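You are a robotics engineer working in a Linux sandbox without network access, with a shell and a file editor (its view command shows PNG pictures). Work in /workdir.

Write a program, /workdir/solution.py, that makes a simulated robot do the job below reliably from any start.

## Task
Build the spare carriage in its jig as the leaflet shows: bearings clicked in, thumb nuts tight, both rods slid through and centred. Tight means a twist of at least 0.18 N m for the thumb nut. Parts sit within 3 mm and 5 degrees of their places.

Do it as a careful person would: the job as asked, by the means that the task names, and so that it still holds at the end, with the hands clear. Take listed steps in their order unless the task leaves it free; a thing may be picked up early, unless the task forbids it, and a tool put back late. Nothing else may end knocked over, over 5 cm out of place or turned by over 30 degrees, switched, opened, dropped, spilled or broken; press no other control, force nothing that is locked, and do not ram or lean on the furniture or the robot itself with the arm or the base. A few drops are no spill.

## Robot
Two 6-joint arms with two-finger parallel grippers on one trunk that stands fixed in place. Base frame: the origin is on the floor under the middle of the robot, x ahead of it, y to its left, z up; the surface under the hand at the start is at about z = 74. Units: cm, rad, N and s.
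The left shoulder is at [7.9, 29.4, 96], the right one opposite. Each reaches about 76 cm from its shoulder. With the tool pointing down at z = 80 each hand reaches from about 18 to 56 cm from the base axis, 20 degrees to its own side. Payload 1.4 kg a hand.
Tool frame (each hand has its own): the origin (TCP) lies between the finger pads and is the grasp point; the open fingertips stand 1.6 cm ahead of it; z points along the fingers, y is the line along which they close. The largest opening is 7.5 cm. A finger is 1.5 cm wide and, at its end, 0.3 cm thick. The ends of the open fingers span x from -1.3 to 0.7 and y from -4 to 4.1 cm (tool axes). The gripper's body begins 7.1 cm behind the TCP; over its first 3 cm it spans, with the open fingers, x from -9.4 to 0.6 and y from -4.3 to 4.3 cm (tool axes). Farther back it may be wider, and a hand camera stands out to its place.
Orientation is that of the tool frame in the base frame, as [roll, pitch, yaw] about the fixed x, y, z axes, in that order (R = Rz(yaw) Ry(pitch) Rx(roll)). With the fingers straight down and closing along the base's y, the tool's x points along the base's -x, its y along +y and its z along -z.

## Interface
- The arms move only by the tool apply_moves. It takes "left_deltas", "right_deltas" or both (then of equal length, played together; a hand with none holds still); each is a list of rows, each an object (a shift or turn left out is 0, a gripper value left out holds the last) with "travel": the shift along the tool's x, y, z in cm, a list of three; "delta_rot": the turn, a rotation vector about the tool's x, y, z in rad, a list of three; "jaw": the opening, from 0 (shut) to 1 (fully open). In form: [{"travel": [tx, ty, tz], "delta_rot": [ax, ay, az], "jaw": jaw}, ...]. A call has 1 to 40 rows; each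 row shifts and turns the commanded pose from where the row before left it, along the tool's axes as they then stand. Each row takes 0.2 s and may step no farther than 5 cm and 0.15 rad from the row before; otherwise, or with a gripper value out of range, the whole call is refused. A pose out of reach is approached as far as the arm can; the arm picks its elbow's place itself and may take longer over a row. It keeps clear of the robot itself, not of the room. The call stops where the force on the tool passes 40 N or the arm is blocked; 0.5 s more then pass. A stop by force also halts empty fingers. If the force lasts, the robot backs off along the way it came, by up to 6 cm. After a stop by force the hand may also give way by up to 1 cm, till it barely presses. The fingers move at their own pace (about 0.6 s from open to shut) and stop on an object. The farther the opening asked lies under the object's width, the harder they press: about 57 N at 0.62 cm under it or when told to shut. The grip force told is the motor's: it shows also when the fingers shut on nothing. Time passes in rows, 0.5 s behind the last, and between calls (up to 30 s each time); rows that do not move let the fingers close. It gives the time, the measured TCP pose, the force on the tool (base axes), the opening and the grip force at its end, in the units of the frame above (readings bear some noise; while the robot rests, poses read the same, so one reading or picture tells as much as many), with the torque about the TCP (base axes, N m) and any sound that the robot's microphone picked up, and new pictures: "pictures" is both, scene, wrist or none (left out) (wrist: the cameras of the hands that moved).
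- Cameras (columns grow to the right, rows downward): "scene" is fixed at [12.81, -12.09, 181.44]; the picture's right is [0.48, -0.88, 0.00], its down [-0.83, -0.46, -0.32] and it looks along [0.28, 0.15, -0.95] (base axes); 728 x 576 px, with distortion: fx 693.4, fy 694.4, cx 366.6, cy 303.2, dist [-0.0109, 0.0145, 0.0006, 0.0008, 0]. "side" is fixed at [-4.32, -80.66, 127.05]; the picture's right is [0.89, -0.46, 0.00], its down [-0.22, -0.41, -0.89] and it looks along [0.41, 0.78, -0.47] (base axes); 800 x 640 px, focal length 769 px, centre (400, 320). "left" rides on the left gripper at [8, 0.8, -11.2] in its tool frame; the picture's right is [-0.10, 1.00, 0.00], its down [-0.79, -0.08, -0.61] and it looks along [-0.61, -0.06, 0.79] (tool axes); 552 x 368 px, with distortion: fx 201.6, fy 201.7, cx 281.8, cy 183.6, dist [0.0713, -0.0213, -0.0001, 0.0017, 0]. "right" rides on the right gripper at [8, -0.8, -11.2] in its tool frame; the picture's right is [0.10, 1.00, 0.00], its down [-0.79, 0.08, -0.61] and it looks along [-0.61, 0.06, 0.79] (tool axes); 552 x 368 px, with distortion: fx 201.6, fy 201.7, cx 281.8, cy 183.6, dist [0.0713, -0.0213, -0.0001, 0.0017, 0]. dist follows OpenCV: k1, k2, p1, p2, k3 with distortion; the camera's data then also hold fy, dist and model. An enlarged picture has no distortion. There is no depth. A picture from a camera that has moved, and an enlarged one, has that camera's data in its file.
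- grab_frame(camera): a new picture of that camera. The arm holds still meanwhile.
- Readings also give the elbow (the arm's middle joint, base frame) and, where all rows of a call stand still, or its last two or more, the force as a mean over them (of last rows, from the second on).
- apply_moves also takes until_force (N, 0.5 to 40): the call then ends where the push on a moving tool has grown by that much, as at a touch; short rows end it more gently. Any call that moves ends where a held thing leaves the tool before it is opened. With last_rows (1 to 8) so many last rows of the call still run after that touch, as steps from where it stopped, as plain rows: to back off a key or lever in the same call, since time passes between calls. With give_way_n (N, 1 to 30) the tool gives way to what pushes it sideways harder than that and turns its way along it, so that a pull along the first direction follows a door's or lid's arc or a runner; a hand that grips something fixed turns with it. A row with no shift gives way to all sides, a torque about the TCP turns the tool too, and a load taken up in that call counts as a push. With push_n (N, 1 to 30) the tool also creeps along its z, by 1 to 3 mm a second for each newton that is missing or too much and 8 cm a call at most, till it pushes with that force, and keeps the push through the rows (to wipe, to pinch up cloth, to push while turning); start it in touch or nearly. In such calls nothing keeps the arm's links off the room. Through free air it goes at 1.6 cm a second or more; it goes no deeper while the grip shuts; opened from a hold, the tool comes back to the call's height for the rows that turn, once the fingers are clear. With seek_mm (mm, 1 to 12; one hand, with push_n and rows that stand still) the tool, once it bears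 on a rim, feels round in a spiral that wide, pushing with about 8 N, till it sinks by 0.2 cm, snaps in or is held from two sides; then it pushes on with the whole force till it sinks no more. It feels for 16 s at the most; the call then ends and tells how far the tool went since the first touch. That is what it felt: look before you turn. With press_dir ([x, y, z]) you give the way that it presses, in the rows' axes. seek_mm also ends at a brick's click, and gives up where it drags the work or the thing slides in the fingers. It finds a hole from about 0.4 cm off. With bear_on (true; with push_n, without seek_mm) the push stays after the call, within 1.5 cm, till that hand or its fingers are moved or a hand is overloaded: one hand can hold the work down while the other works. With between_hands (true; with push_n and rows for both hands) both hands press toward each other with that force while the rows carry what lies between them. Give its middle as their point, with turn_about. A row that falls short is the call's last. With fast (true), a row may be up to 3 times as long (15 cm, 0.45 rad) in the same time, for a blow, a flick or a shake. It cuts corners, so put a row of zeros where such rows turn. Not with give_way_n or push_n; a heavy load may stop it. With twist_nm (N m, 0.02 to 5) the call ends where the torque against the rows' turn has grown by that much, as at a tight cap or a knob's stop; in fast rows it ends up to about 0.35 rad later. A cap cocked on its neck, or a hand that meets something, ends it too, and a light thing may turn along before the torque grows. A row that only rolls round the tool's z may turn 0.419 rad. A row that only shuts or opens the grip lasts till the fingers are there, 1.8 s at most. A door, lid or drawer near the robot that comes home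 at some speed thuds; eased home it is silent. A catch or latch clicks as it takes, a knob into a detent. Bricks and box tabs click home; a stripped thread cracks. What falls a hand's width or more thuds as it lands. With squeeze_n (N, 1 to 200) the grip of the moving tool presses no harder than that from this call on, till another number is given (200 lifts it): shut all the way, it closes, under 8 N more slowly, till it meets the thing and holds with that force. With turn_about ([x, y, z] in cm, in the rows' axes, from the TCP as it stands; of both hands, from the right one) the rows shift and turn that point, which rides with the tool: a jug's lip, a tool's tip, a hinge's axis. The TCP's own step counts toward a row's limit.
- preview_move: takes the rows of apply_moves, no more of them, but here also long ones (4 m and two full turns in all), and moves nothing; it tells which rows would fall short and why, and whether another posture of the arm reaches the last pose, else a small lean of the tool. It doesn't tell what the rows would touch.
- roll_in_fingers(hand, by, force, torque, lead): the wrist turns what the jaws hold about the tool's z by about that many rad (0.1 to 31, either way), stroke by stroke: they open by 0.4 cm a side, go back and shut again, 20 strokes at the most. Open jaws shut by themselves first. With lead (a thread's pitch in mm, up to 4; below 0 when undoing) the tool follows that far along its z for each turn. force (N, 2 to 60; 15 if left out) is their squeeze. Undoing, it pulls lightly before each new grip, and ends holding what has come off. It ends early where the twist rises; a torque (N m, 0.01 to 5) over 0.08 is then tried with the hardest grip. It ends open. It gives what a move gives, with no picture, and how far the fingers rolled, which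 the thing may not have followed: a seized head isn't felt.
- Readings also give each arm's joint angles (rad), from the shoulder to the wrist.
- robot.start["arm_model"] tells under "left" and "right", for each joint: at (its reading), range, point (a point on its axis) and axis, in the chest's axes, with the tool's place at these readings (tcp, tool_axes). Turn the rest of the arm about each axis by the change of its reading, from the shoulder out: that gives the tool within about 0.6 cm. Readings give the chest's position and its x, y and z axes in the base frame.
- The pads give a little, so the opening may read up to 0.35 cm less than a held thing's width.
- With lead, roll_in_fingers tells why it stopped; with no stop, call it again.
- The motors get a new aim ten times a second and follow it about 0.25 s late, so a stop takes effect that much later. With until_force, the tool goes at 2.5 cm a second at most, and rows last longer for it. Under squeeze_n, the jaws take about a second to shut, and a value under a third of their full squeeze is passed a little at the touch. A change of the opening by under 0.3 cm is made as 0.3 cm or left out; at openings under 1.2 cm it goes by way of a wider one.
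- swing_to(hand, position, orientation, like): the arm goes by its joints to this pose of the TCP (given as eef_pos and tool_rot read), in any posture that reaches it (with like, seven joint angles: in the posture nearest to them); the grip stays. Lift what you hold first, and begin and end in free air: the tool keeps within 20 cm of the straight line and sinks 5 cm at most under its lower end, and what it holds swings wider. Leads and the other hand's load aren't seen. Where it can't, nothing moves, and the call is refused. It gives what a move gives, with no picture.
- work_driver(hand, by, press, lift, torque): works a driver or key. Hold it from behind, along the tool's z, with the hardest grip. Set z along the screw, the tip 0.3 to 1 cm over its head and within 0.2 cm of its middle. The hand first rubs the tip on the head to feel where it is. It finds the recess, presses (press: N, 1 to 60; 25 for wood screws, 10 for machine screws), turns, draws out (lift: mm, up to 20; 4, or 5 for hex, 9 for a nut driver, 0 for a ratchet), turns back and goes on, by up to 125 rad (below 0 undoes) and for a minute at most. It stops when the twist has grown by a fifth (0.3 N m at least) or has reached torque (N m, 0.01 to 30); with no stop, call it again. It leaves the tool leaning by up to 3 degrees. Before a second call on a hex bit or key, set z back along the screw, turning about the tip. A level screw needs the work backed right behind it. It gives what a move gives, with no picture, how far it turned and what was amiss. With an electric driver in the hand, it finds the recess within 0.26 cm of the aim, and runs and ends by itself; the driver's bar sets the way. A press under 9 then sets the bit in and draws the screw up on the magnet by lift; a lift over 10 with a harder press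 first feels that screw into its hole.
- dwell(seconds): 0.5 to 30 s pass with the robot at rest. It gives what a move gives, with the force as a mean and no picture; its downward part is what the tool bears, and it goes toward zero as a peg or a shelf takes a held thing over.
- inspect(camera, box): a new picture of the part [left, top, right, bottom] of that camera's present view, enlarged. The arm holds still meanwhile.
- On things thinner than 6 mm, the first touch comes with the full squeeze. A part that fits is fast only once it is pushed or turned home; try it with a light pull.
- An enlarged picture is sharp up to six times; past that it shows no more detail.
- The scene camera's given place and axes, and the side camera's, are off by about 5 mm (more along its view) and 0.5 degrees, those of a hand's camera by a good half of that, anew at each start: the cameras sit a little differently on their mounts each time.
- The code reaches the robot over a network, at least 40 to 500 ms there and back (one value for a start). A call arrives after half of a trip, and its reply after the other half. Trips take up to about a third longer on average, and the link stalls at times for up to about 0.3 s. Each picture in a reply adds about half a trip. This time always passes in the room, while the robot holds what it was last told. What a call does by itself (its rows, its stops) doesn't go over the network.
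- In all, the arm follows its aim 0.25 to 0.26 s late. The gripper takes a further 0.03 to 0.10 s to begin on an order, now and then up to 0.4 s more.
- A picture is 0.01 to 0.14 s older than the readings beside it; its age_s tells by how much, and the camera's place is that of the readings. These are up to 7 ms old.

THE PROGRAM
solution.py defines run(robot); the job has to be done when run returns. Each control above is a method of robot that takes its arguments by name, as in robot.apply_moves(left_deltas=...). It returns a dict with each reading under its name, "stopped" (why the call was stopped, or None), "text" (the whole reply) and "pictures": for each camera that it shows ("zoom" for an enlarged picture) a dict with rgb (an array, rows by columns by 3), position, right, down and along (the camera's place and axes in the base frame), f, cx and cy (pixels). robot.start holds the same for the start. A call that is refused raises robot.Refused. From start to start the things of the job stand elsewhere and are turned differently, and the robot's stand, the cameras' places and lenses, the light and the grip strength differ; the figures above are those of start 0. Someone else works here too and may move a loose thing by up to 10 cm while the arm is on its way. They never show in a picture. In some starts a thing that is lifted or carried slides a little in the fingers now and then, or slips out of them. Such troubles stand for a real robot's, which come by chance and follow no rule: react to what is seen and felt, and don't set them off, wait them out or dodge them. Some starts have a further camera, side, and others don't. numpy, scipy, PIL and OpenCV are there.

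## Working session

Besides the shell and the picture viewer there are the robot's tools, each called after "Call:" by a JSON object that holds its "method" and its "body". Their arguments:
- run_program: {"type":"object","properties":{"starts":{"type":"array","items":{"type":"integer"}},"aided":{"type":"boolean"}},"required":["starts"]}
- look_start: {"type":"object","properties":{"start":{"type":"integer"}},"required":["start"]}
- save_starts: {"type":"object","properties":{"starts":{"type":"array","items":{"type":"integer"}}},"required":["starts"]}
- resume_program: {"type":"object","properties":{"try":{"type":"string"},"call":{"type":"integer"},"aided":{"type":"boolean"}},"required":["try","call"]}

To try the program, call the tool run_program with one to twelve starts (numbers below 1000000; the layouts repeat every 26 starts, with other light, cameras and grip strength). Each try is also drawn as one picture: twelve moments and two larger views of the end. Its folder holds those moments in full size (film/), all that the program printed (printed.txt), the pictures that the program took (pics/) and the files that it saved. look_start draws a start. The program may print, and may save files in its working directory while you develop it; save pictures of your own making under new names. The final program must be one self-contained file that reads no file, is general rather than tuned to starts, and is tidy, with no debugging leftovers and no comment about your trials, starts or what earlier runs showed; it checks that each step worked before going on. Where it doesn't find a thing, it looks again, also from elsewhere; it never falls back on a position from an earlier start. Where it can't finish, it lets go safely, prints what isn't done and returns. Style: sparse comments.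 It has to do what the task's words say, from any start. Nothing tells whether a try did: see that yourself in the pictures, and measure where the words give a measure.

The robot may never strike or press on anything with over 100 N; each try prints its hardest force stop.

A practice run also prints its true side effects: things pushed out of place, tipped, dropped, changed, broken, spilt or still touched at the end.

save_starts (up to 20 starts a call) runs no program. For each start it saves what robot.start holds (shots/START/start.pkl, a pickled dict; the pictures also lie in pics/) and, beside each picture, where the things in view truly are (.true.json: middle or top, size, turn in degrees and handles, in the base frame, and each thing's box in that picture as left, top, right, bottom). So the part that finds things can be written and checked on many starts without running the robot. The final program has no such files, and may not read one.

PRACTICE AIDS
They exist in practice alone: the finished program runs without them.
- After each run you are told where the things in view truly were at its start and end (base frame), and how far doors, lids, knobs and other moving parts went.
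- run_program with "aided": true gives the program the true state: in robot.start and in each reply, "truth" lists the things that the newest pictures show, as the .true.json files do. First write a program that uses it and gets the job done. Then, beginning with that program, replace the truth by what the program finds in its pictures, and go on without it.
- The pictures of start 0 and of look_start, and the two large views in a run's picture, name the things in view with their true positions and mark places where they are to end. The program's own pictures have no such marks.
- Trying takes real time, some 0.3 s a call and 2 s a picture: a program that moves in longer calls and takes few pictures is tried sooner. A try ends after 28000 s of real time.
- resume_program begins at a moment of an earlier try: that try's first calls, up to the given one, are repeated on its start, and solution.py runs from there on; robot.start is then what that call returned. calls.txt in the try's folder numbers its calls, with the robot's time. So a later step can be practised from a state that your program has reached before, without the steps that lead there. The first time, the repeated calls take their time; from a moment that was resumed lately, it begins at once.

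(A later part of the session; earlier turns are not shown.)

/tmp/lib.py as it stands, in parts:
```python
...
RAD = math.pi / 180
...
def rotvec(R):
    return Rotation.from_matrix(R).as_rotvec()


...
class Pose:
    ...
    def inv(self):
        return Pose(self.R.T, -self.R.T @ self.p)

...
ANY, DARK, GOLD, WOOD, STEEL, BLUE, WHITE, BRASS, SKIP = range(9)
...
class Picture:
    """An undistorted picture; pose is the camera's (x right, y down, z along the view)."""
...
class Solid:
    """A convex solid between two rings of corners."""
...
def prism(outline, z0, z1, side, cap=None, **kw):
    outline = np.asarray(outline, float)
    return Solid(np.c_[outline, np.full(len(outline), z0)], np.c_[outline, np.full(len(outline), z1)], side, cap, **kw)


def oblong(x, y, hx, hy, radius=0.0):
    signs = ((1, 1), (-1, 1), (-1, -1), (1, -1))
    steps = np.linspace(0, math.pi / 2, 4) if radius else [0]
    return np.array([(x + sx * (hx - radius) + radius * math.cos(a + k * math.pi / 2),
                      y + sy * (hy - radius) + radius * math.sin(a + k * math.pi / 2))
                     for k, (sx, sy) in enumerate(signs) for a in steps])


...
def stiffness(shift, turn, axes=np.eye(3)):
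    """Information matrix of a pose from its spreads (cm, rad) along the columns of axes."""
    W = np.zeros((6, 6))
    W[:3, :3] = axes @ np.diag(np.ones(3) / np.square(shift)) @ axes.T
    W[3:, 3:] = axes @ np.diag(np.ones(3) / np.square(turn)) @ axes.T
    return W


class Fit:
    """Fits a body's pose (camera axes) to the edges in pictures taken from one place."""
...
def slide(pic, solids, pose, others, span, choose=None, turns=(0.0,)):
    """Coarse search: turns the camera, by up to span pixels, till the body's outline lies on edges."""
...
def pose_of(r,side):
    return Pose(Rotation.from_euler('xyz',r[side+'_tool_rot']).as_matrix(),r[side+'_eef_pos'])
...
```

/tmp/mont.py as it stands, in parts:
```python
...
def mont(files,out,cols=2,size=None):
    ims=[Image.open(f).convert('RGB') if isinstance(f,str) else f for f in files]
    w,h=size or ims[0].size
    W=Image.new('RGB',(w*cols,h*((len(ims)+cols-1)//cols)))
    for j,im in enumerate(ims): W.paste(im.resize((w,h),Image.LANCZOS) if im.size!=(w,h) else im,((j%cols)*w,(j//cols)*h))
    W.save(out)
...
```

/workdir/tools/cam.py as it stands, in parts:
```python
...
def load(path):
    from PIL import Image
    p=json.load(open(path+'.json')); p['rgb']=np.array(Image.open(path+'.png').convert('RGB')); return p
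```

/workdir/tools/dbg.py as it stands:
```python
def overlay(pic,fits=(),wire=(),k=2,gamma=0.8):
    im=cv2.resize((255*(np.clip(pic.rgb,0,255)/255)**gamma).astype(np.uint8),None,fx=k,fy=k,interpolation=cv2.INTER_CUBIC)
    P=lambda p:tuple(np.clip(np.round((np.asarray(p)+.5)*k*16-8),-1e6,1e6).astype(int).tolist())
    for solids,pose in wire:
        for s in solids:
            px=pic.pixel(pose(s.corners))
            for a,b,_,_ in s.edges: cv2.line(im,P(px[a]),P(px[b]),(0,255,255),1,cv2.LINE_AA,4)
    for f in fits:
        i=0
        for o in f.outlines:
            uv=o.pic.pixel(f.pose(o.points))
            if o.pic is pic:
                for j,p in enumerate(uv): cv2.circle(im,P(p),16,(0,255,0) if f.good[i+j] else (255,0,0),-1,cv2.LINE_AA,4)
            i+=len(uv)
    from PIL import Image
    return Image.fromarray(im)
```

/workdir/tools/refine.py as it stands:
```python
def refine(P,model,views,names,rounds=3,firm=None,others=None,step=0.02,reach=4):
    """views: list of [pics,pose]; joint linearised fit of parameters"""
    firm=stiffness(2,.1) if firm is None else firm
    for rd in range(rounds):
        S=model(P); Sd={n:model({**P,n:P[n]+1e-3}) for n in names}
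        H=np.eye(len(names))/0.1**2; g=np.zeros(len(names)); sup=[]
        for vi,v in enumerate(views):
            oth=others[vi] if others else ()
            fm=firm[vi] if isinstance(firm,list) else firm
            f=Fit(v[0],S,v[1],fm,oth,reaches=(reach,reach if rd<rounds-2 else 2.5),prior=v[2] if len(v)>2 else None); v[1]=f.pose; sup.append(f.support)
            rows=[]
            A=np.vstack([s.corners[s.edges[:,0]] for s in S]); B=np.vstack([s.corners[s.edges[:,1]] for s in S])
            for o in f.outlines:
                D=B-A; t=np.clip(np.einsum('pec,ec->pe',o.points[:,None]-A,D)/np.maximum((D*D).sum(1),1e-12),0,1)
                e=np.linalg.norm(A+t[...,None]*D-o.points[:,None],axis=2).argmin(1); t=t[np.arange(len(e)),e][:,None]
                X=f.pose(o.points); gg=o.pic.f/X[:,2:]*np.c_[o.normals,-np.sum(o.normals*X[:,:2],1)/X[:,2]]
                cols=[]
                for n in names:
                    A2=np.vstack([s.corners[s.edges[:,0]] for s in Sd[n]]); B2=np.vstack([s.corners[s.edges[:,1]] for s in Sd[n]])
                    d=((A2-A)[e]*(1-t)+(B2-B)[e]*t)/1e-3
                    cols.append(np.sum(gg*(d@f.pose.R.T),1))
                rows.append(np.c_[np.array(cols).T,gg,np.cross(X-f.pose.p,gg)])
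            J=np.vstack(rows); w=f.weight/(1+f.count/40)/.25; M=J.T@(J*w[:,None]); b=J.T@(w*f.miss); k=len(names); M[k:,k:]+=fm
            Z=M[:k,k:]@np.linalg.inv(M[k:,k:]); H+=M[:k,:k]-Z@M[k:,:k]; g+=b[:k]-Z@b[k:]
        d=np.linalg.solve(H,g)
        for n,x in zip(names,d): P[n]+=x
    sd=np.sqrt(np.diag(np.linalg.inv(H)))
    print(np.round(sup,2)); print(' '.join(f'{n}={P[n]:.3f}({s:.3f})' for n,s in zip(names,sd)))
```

View /workdir/pics/m1.png

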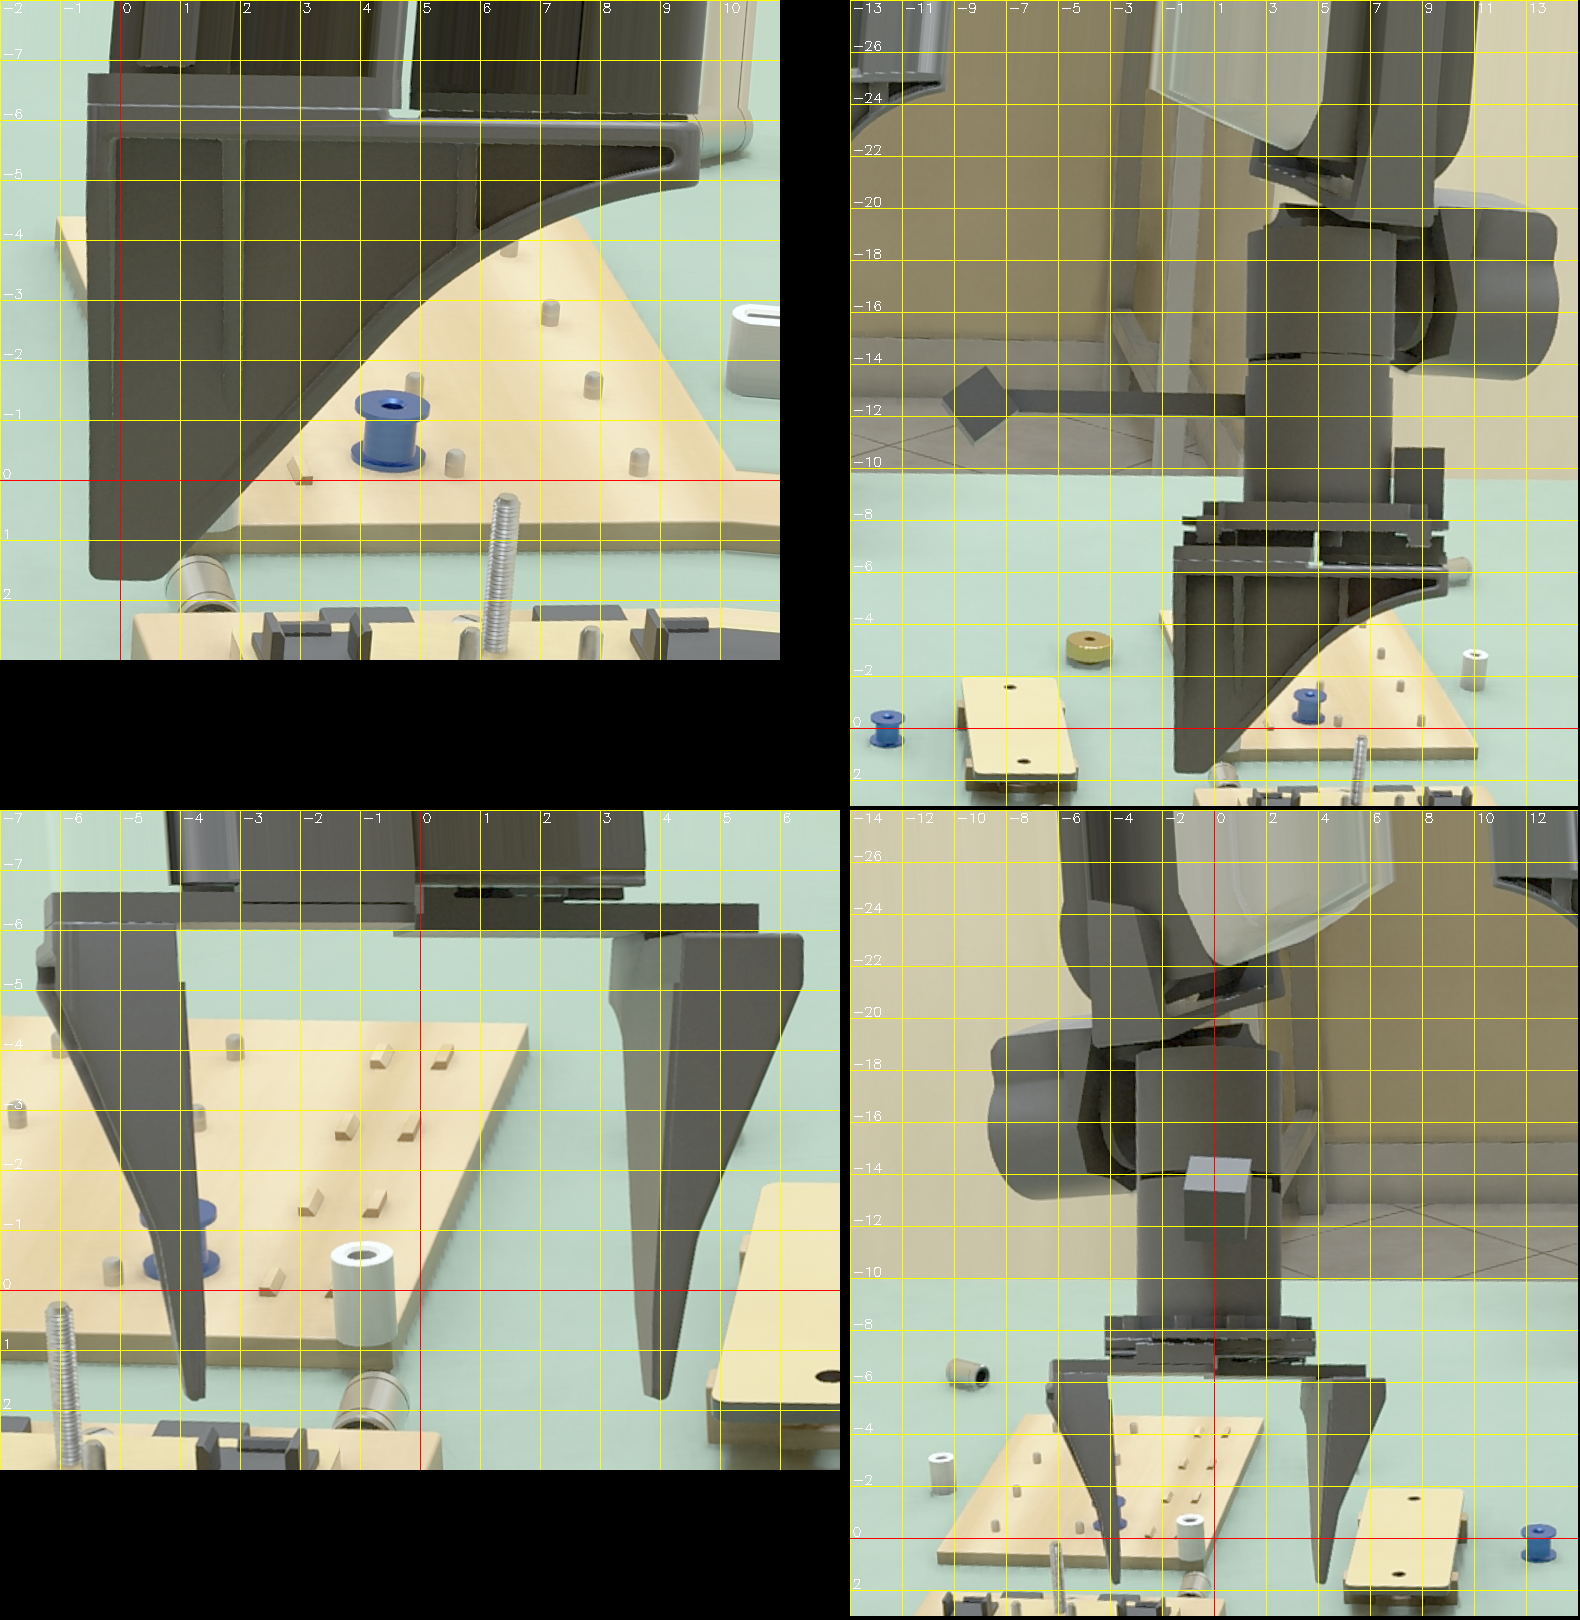

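```bash
cd /workdir; cat tools/refine.py tools/dbg.py >> /tmp/lib.py; cat > /tmp/t.py <<'E'
exec(open('/tmp/lib.py').read())
import sys,glob; sys.path.insert(0,'tools'); from mont import mont
L=pickle.load(open('runs/009_start12/log.pkl','rb'))
P=dict(x0=.6,x1=.6,b0=-.65,b1=-3.05,i0=0,i1=.17,i2=.36,o0=.3,o1=1.0,o2=2.2,zt=1.6)
def model(P,w):
    S=[]
    for s in (1,-1):
        rg=lambda z,x,b,i,o:np.array([(x,s*(w/2+i),z),(x,s*(w/2+o),z),(b,s*(w/2+o),z),(b,s*(w/2+i),z)])
        a=rg(P['zt'],P['x0'],P['b0'],P['i0'],P['o0']); b=rg(-1,P['x1'],P['b1'],P['i1'],P['o1']); c=rg(-4.5,P['x1'],-6.8,P['i2'],P['o2'])
        S+=[Solid(a,b,DARK),Solid(b,c,DARK)]
    return S+[prism(oblong(-4.4,0,5,w/2+2.8),-9,-4.5,SKIP)]
ims=[]
for t,q,r,pics in L:
    if t=='jaw':
        pic=Picture(pics[0]); pose=pic.pose.inv()@pose_of(r,'right'); S=model(P,r['right_grip_width'])
        p=slide(pic,S,pose,(),30); f=Fit([pic],S,p,stiffness(.3,.005),prior=pose)
        print(r['right_grip_width'],f.support,f.count,(pose.inv()@f.pose).p,rotvec((pose.inv()@f.pose).R)/RAD)
        ims.append(overlay(pic,[f],k=1,gamma=.5))
mont(ims,'pics/m1.png',3)
E
python3 /tmp/t.py
```

```text
0.0 0.2802547770700637 157 [-0.283 -0.182 -0.122] [-0.056 -0.11  -0.029]
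0.81 0.45714285714285713 175 [-0.213 -0.185 -0.039] [-0.236 -0.045  0.428]
1.51 0.32547169811320753 212 [-0.563 -0.131  0.562] [-0.071  0.004  0.21 ]
2.61 0.4252336448598131 214 [-0.571 -0.112  0.696] [-0.024  0.025  0.177]
4.49 0.4608294930875576 217 [-0.567 -0.116  0.767] [ 0.063  0.01  -0.044]
```

View /workdir/pics/m1.png

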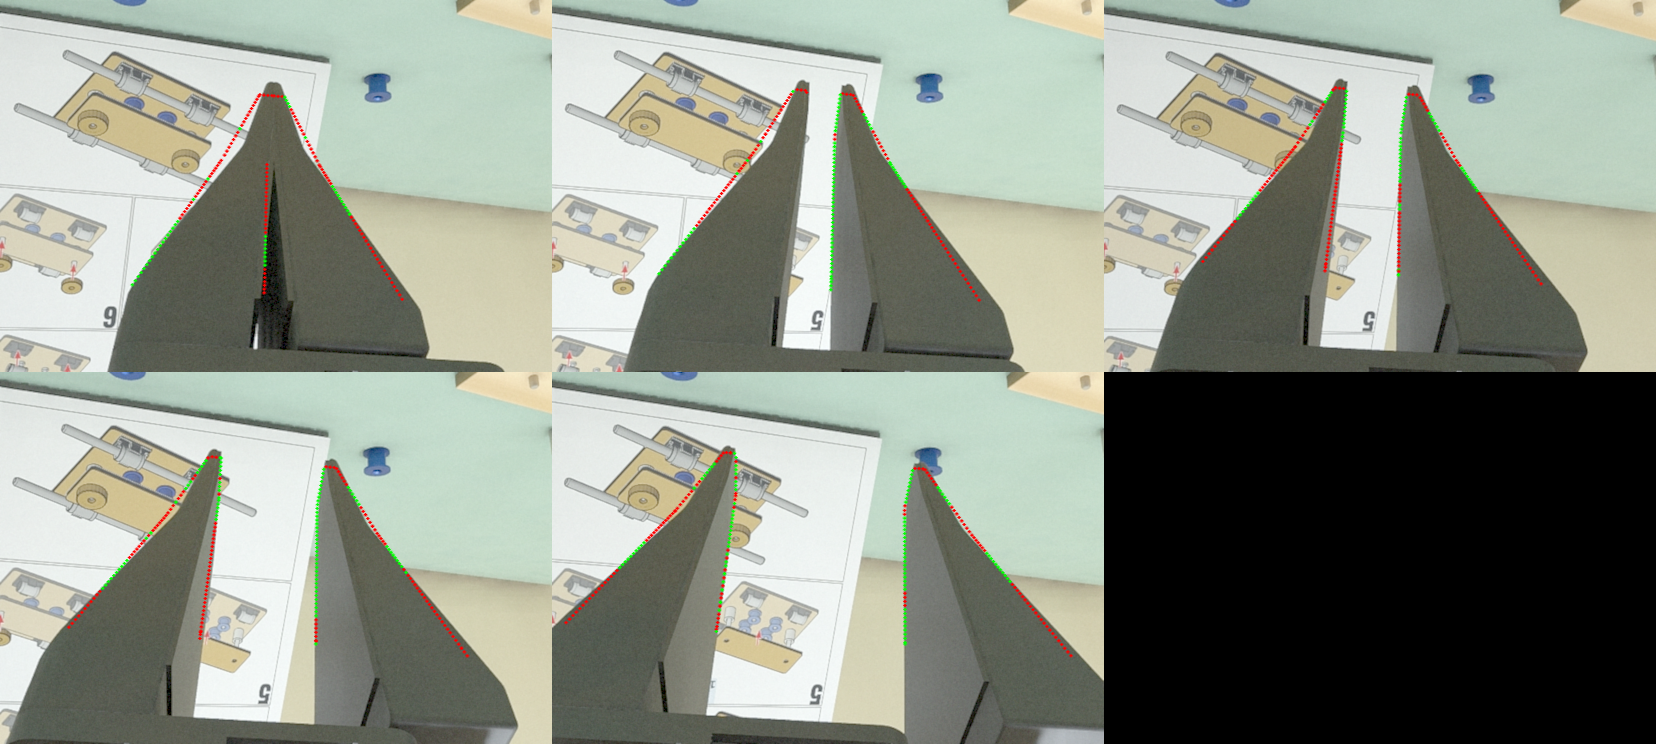

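```bash
cd /workdir; python3 - <<'E'
s=open('tools/refine.py').read()
s=s.replace("def refine(P,model,views,names,rounds=3,firm=None,others=None,step=0.02,reach=4):","def refine(P,model,views,names,rounds=3,firm=None,others=None,args=None,reach=4,prior=0.1):")
s=s.replace("        S=model(P); Sd={n:model({**P,n:P[n]+1e-3}) for n in names}\n","")
s=s.replace("            oth=others[vi]","            ex=(args[vi],) if args else (); S=model(P,*ex); Sd={n:model({**P,n:P[n]+1e-3},*ex) for n in names}\n            oth=others[vi]")
s=s.replace("/0.1**2; g=","/prior**2; g=").replace("            rows=[]\n","            rows=[]\n            if f.count<5: continue\n")
s=s.replace("b=J.T@(w*f.miss); k=len(names); M[k:,k:]+=fm","b=J.T@(w*f.miss); k=len(names); M[k:,k:]+=fm\n            if len(v)>2: b[k:]+=fm@np.r_[v[2].p-f.pose.p,rotvec(v[2].R@f.pose.R.T)]")
open('tools/refine.py','w').write(s)
E
cat src/*.py exp/h0.py tools/refine.py tools/dbg.py > /tmp/lib.py; cat > /tmp/t.py <<'E'
exec(open('/tmp/lib.py').read())
import sys,glob; sys.path.insert(0,'tools'); from mont import mont
L=pickle.load(open('runs/009_start12/log.pkl','rb'))
P=dict(x0=.6,x1=.6,b0=-.65,b1=-2.7,b2=-6.5,i0=-.08,i1=.08,i2=.33,o0=.18,o1=.65,o2=2.1,zt=1.6,zk=-.6)
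def model(P,w):
    S=[]
    for s in (1,-1):
        rg=lambda z,x,b,i,o:np.array([(x,s*(w/2+i),z),(x,s*(w/2+o),z),(b,s*(w/2+o),z),(b,s*(w/2+i),z)])
        a=rg(P['zt'],P['x0'],P['b0'],P['i0'],P['o0']); b=rg(P['zk'],P['x0'],P['b1'],P['i1'],P['o1']); c=rg(-4.5,P['x0'],P['b2'],P['i2'],P['o2'])
        S+=[Solid(a,b,DARK),Solid(b,c,DARK)]
    return S+[prism(oblong(-4.4,0,5,w/2+2.8),-9,-4.5,SKIP)]
views=[];args=[]
for t,q,r,pics in L:
    if t=='jaw' and q>0:
        pic=Picture(pics[0]); pose=pic.pose.inv()@pose_of(r,'right'); S=model(P,r['right_grip_width'])
        views.append([[pic],slide(pic,S,pose,(),30),pose]); args.append(r['right_grip_width'])
for f in sorted(glob.glob('shots/*/start.pkl'))[:30]:
    r=pickle.load(open(f,'rb'))
    for side in('left','right'):
        pic=Picture(r['pictures'][side]); pose=pic.pose.inv()@pose_of(r,side); S=model(P,7.5)
        views.append([[pic],slide(pic,S,pose,(),12),pose]); args.append(r[side+'_grip_width'])
names=[n for n in P if n not in('b0',)]
refine(P,model,views,names,rounds=7,firm=stiffness(.25,.005),args=args,reach=5)
D=np.array([np.r_[(v[2].inv()@v[1]).p,rotvec((v[2].inv()@v[1]).R)/RAD] for v in views]); print(D[:4]); print(D[4:].mean(0),D[4:].std(0))
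ims=[]
for v,w in list(zip(views,args))[:6]:
    f=Fit(v[0],model(P,w),v[1],stiffness(.3,.005),prior=v[2],reaches=(3,)); ims.append(overlay(v[0][0],[f],k=1,gamma=.5))
mont(ims,'pics/m1.png',3)
E
time python3 /tmp/t.py
```

```text
[0.99 0.98 0.99 0.98 1.   1.   1.   0.99 0.97 0.99 1.   1.   1.   0.95 1.   0.94 1.   0.97 0.97 0.97 1.   0.96 1.   1.   0.97 0.99 0.98 0.99 0.95 0.97 1.   0.99 0.97 1.   0.99 0.96 1.   1.   1.
 0.99 0.99 0.99 0.93 0.95 0.95 0.99 0.95 0.99 0.98 0.99 1.   0.99 0.99 1.   0.97 0.97 0.99 1.   1.   1.   1.   0.99 0.99 1.  ]
x0=0.591(0.018) x1=0.600(0.100) b1=-2.811(0.032) b2=-6.443(0.099) i0=-0.024(0.006) i1=0.027(0.005) i2=0.774(0.092) o0=0.242(0.008) o1=0.706(0.010) o2=2.110(0.019) zt=1.475(0.036) zk=-1.138(0.034)
[[ 0.023 -0.14   0.142  0.13  -0.182  0.203]
 [-0.106 -0.144  0.328  0.192 -0.168  0.075]
 [-0.222 -0.115  0.591  0.157 -0.052  0.004]
 [-0.261 -0.13   0.678  0.158 -0.061  0.019]]
[ 0.079 -0.027 -0.033  0.032  0.015 -0.009] [0.251 0.219 0.281 0.111 0.07  0.072]
real	0m10.874s
user	0m10.304s
sys	0m0.770s
```

View /workdir/pics/m1.png

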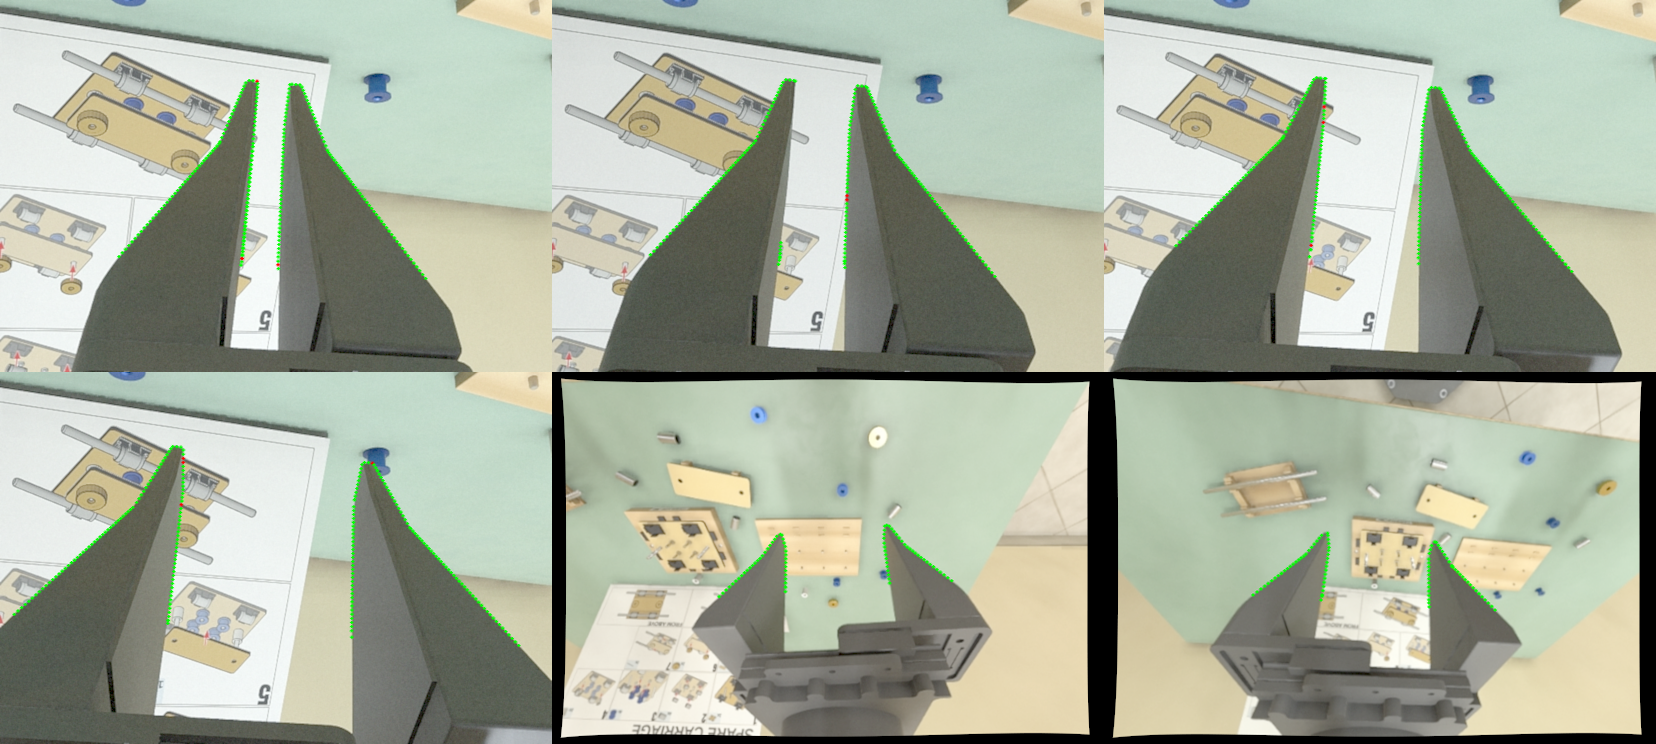

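```bash
cd /workdir; cat > /tmp/t.py <<'E'
exec(open('/tmp/lib.py').read())
import sys,glob; sys.path.insert(0,'tools'); from mont import mont
from PIL import Image
ims=[]
for s in (28,54):
    L=pickle.load(open(f'runs/007_start{s}/log.pkl','rb'))
    for tag,cam,p in L:
        if tag in('bearing','idler','spacer','nut','board'): ims.append(Image.fromarray(p['rgb']))
mont(ims,'pics/m1.png',3)
E
python3 /tmp/t.py
```

```text
(no output)
```

View /workdir/pics/m1.png

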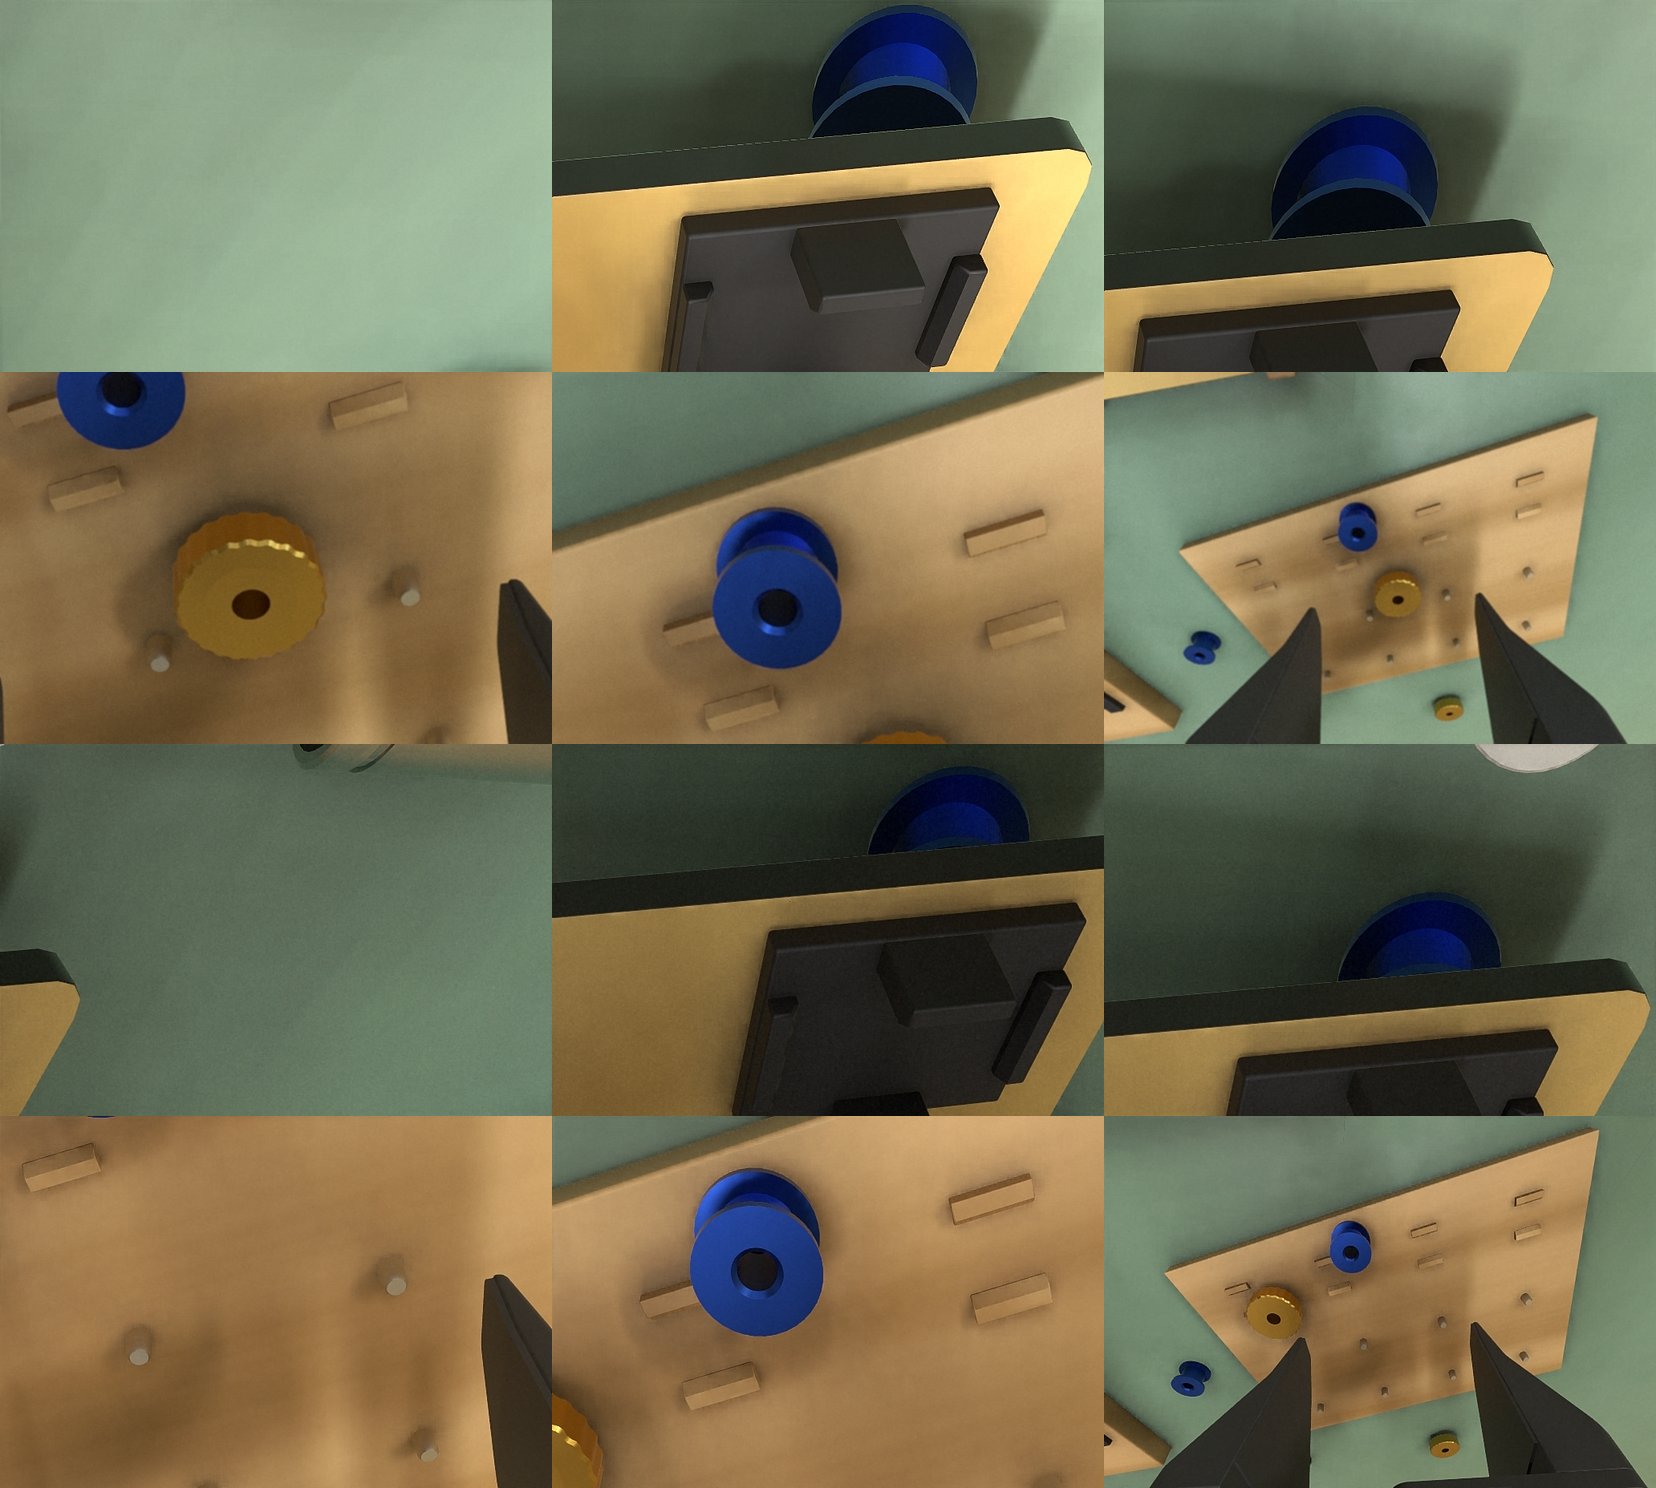

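```bash
cd /workdir; cat > /tmp/t.py <<'E'
exec(open('/tmp/lib.py').read())
import glob
L=pickle.load(open('runs/009_start12/log.pkl','rb'))
for t,q,r,pics in L[2:5]:
    p=pics[0]; print({k:v for k,v in p.items() if k!='rgb'}); c=pose_of(r,'right').inv()@Picture(p).pose; print(c.p,rotvec(c.R))
for f in sorted(glob.glob('shots/*/start.pkl'))[:6]:
    r=pickle.load(open(f,'rb'))
    for s in('left','right'):
        p=r['pictures'][s]; c=pose_of(r,s).inv()@Picture(p).pose; print(c.p,rotvec(c.R),p['f'],p['cx'],p['cy'],p['dist'],p['rgb'].shape)
print(r.keys()); print(r['arm_model']['right']); print(r['pictures']['left'].keys())
B=[]
for f in glob.glob('shots/*/start.pkl'):
    r=pickle.load(open(f,'rb')); m=r['arm_model']['right']; B.append(np.r_[r['chest position'],m['joints'][0]['point'] if 'joints' in m else 0])
print(np.min(B,0),np.max(B,0))
E
python3 /tmp/t.py
```

```text
{'position': array([  22.89, -118.2 ,  131.65]), 'right': array([ 0.969, -0.246,  0.   ]), 'down': array([-0.093, -0.365, -0.926]), 'along': array([ 0.228,  0.898, -0.377]), 'f': 5288.4, 'cx': 661.7, 'cy': 289.9, 'age_s': 0.037}
[106.232  -0.633   2.139] [ 1.249 -1.21  -1.153]
{'position': array([ 42.01, -10.31,  90.93]), 'right': array([-0.43 ,  0.902, -0.043]), 'down': array([0.318, 0.196, 0.928]), 'along': array([ 0.845,  0.385, -0.37 ]), 'f': 395.1, 'cx': 289.1, 'cy': 349.4, 'age_s': 0.032}
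[  7.97   -0.834 -11.061] [-0.534 -0.483  1.416]
{'position': array([ 42.08, -10.36,  90.89]), 'right': array([-0.426,  0.904, -0.041]), 'down': array([0.316, 0.191, 0.929]), 'along': array([ 0.848,  0.383, -0.367]), 'f': 395.1, 'cx': 289.1, 'cy': 349.4, 'age_s': 0.021}
[  7.981  -0.816 -11.044] [-0.535 -0.483  1.415]
[  7.983   0.759 -11.125] [-0.495 -0.547  1.601] 201.6 281.8 183.6 [ 0.071 -0.021 -0.     0.002  0.   ] (368, 552, 3)
[  7.971  -0.772 -11.12 ] [-0.532 -0.483  1.414] 201.6 281.8 183.6 [ 0.071 -0.021 -0.     0.002  0.   ] (368, 552, 3)
[  7.971   0.737 -11.111] [-0.497 -0.55   1.603] 201.6 281.8 183.6 [ 0.071 -0.021 -0.     0.002  0.   ] (368, 552, 3)
[  7.984  -0.763 -11.104] [-0.534 -0.486  1.416] 201.6 281.8 183.6 [ 0.071 -0.021 -0.     0.002  0.   ] (368, 552, 3)
[  8.005   0.71  -11.129] [-0.494 -0.547  1.603] 201.6 281.8 183.6 [ 0.071 -0.021 -0.     0.002  0.   ] (368, 552, 3)
[  7.947  -0.782 -11.113] [-0.531 -0.485  1.415] 201.6 281.8 183.6 [ 0.071 -0.021 -0.     0.002  0.   ] (368, 552, 3)
[  8.072   0.719 -11.114] [-0.496 -0.547  1.6  ] 201.6 281.8 183.6 [ 0.071 -0.021 -0.     0.002  0.   ] (368, 552, 3)
[  7.982  -0.812 -11.122] [-0.534 -0.484  1.413] 201.6 281.8 183.6 [ 0.071 -0.021 -0.     0.002  0.   ] (368, 552, 3)
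[  8.052   0.74  -11.121] [-0.497 -0.545  1.601] 201.6 281.8 183.6 [ 0.071 -0.021 -0.     0.002  0.   ] (368, 552, 3)
[  7.947  -0.78  -11.136] [-0.532 -0.481  1.415] 201.6 281.8 183.6 [ 0.071 -0.021 -0.     0.002  0.   ] (368, 552, 3)
[  8.05    0.811 -11.119] [-0.495 -0.547  1.603] 201.6 281.8 183.6 [ 0.071 -0.021 -0.     0.002  0.   ] (368, 552, 3)
[  7.927  -0.818 -11.051] [-0.534 -0.483  1.414] 201.6 281.8 183.6 [ 0.071 -0.021 -0.     0.002  0.   ] (368, 552, 3)
dict_keys(['stopped', 'text', 'time', 'left_eef_pos', 'left_tool_rot', 'left_ft_force', 'left_moment', 'left_grip_width', 'left_grasp_force', 'left_joint angles', 'left_elbow', 'right_eef_pos', 'right_tool_rot', 'right_ft_force', 'right_moment', 'right_grip_width', 'right_grasp_force', 'right_joint angles', 'right_elbow', 'chest position', 'chest axes', 'pictures', 'arm_model'])
{'at': [0.49271, 0.19356, 0.0, 1.56172, 1.37549, 1.55125, 0.48538], 'range': [[-2.58309, 3.01942], [-1.53589, 2.05949], [0.0, 0.0], [0.03491, 3.05433], [-1.53589, 1.53589], [0.03491, 3.10669], [-2.05949, 2.05949]], 'point': [[6.0, -30.0, -4.09], [7.76, -29.05, 0.0], [7.76, -29.05, 0.0], [12.23, -26.65, 25.91], [34.42, -14.74, 27.32], [37.97, -12.83, 19.96], [34.5, -14.62, 16.39]], 'axis': [[0.0, 0.0, 1.0], [-0.4731, 0.881, 0.0], [0.0, 0.0, 0.0], [-0.4731, 0.881, 0.0], [-0.4731, 0.881, 0.0], [-0.881, -0.4731, -0.0111], [0.0005, 0.0224, -0.9998]], 'slides': [False, False, False, False, False, False, False], 'tcp': [30.1, -14.36, 3.29], 'tool_axes': [[-1.0, -0.0076, -0.0007], [-0.0076, 0.9997, 0.0224], [0.0005, 0.0224, -0.9998]]}
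dict_keys(['position', 'right', 'down', 'along', 'f', 'cx', 'cy', 'fy', 'dist', 'model', 'age_s', 'rgb'])
[-0.02 -0.02 95.98  0.  ] [ 0.02  0.02 96.02  0.  ]
```

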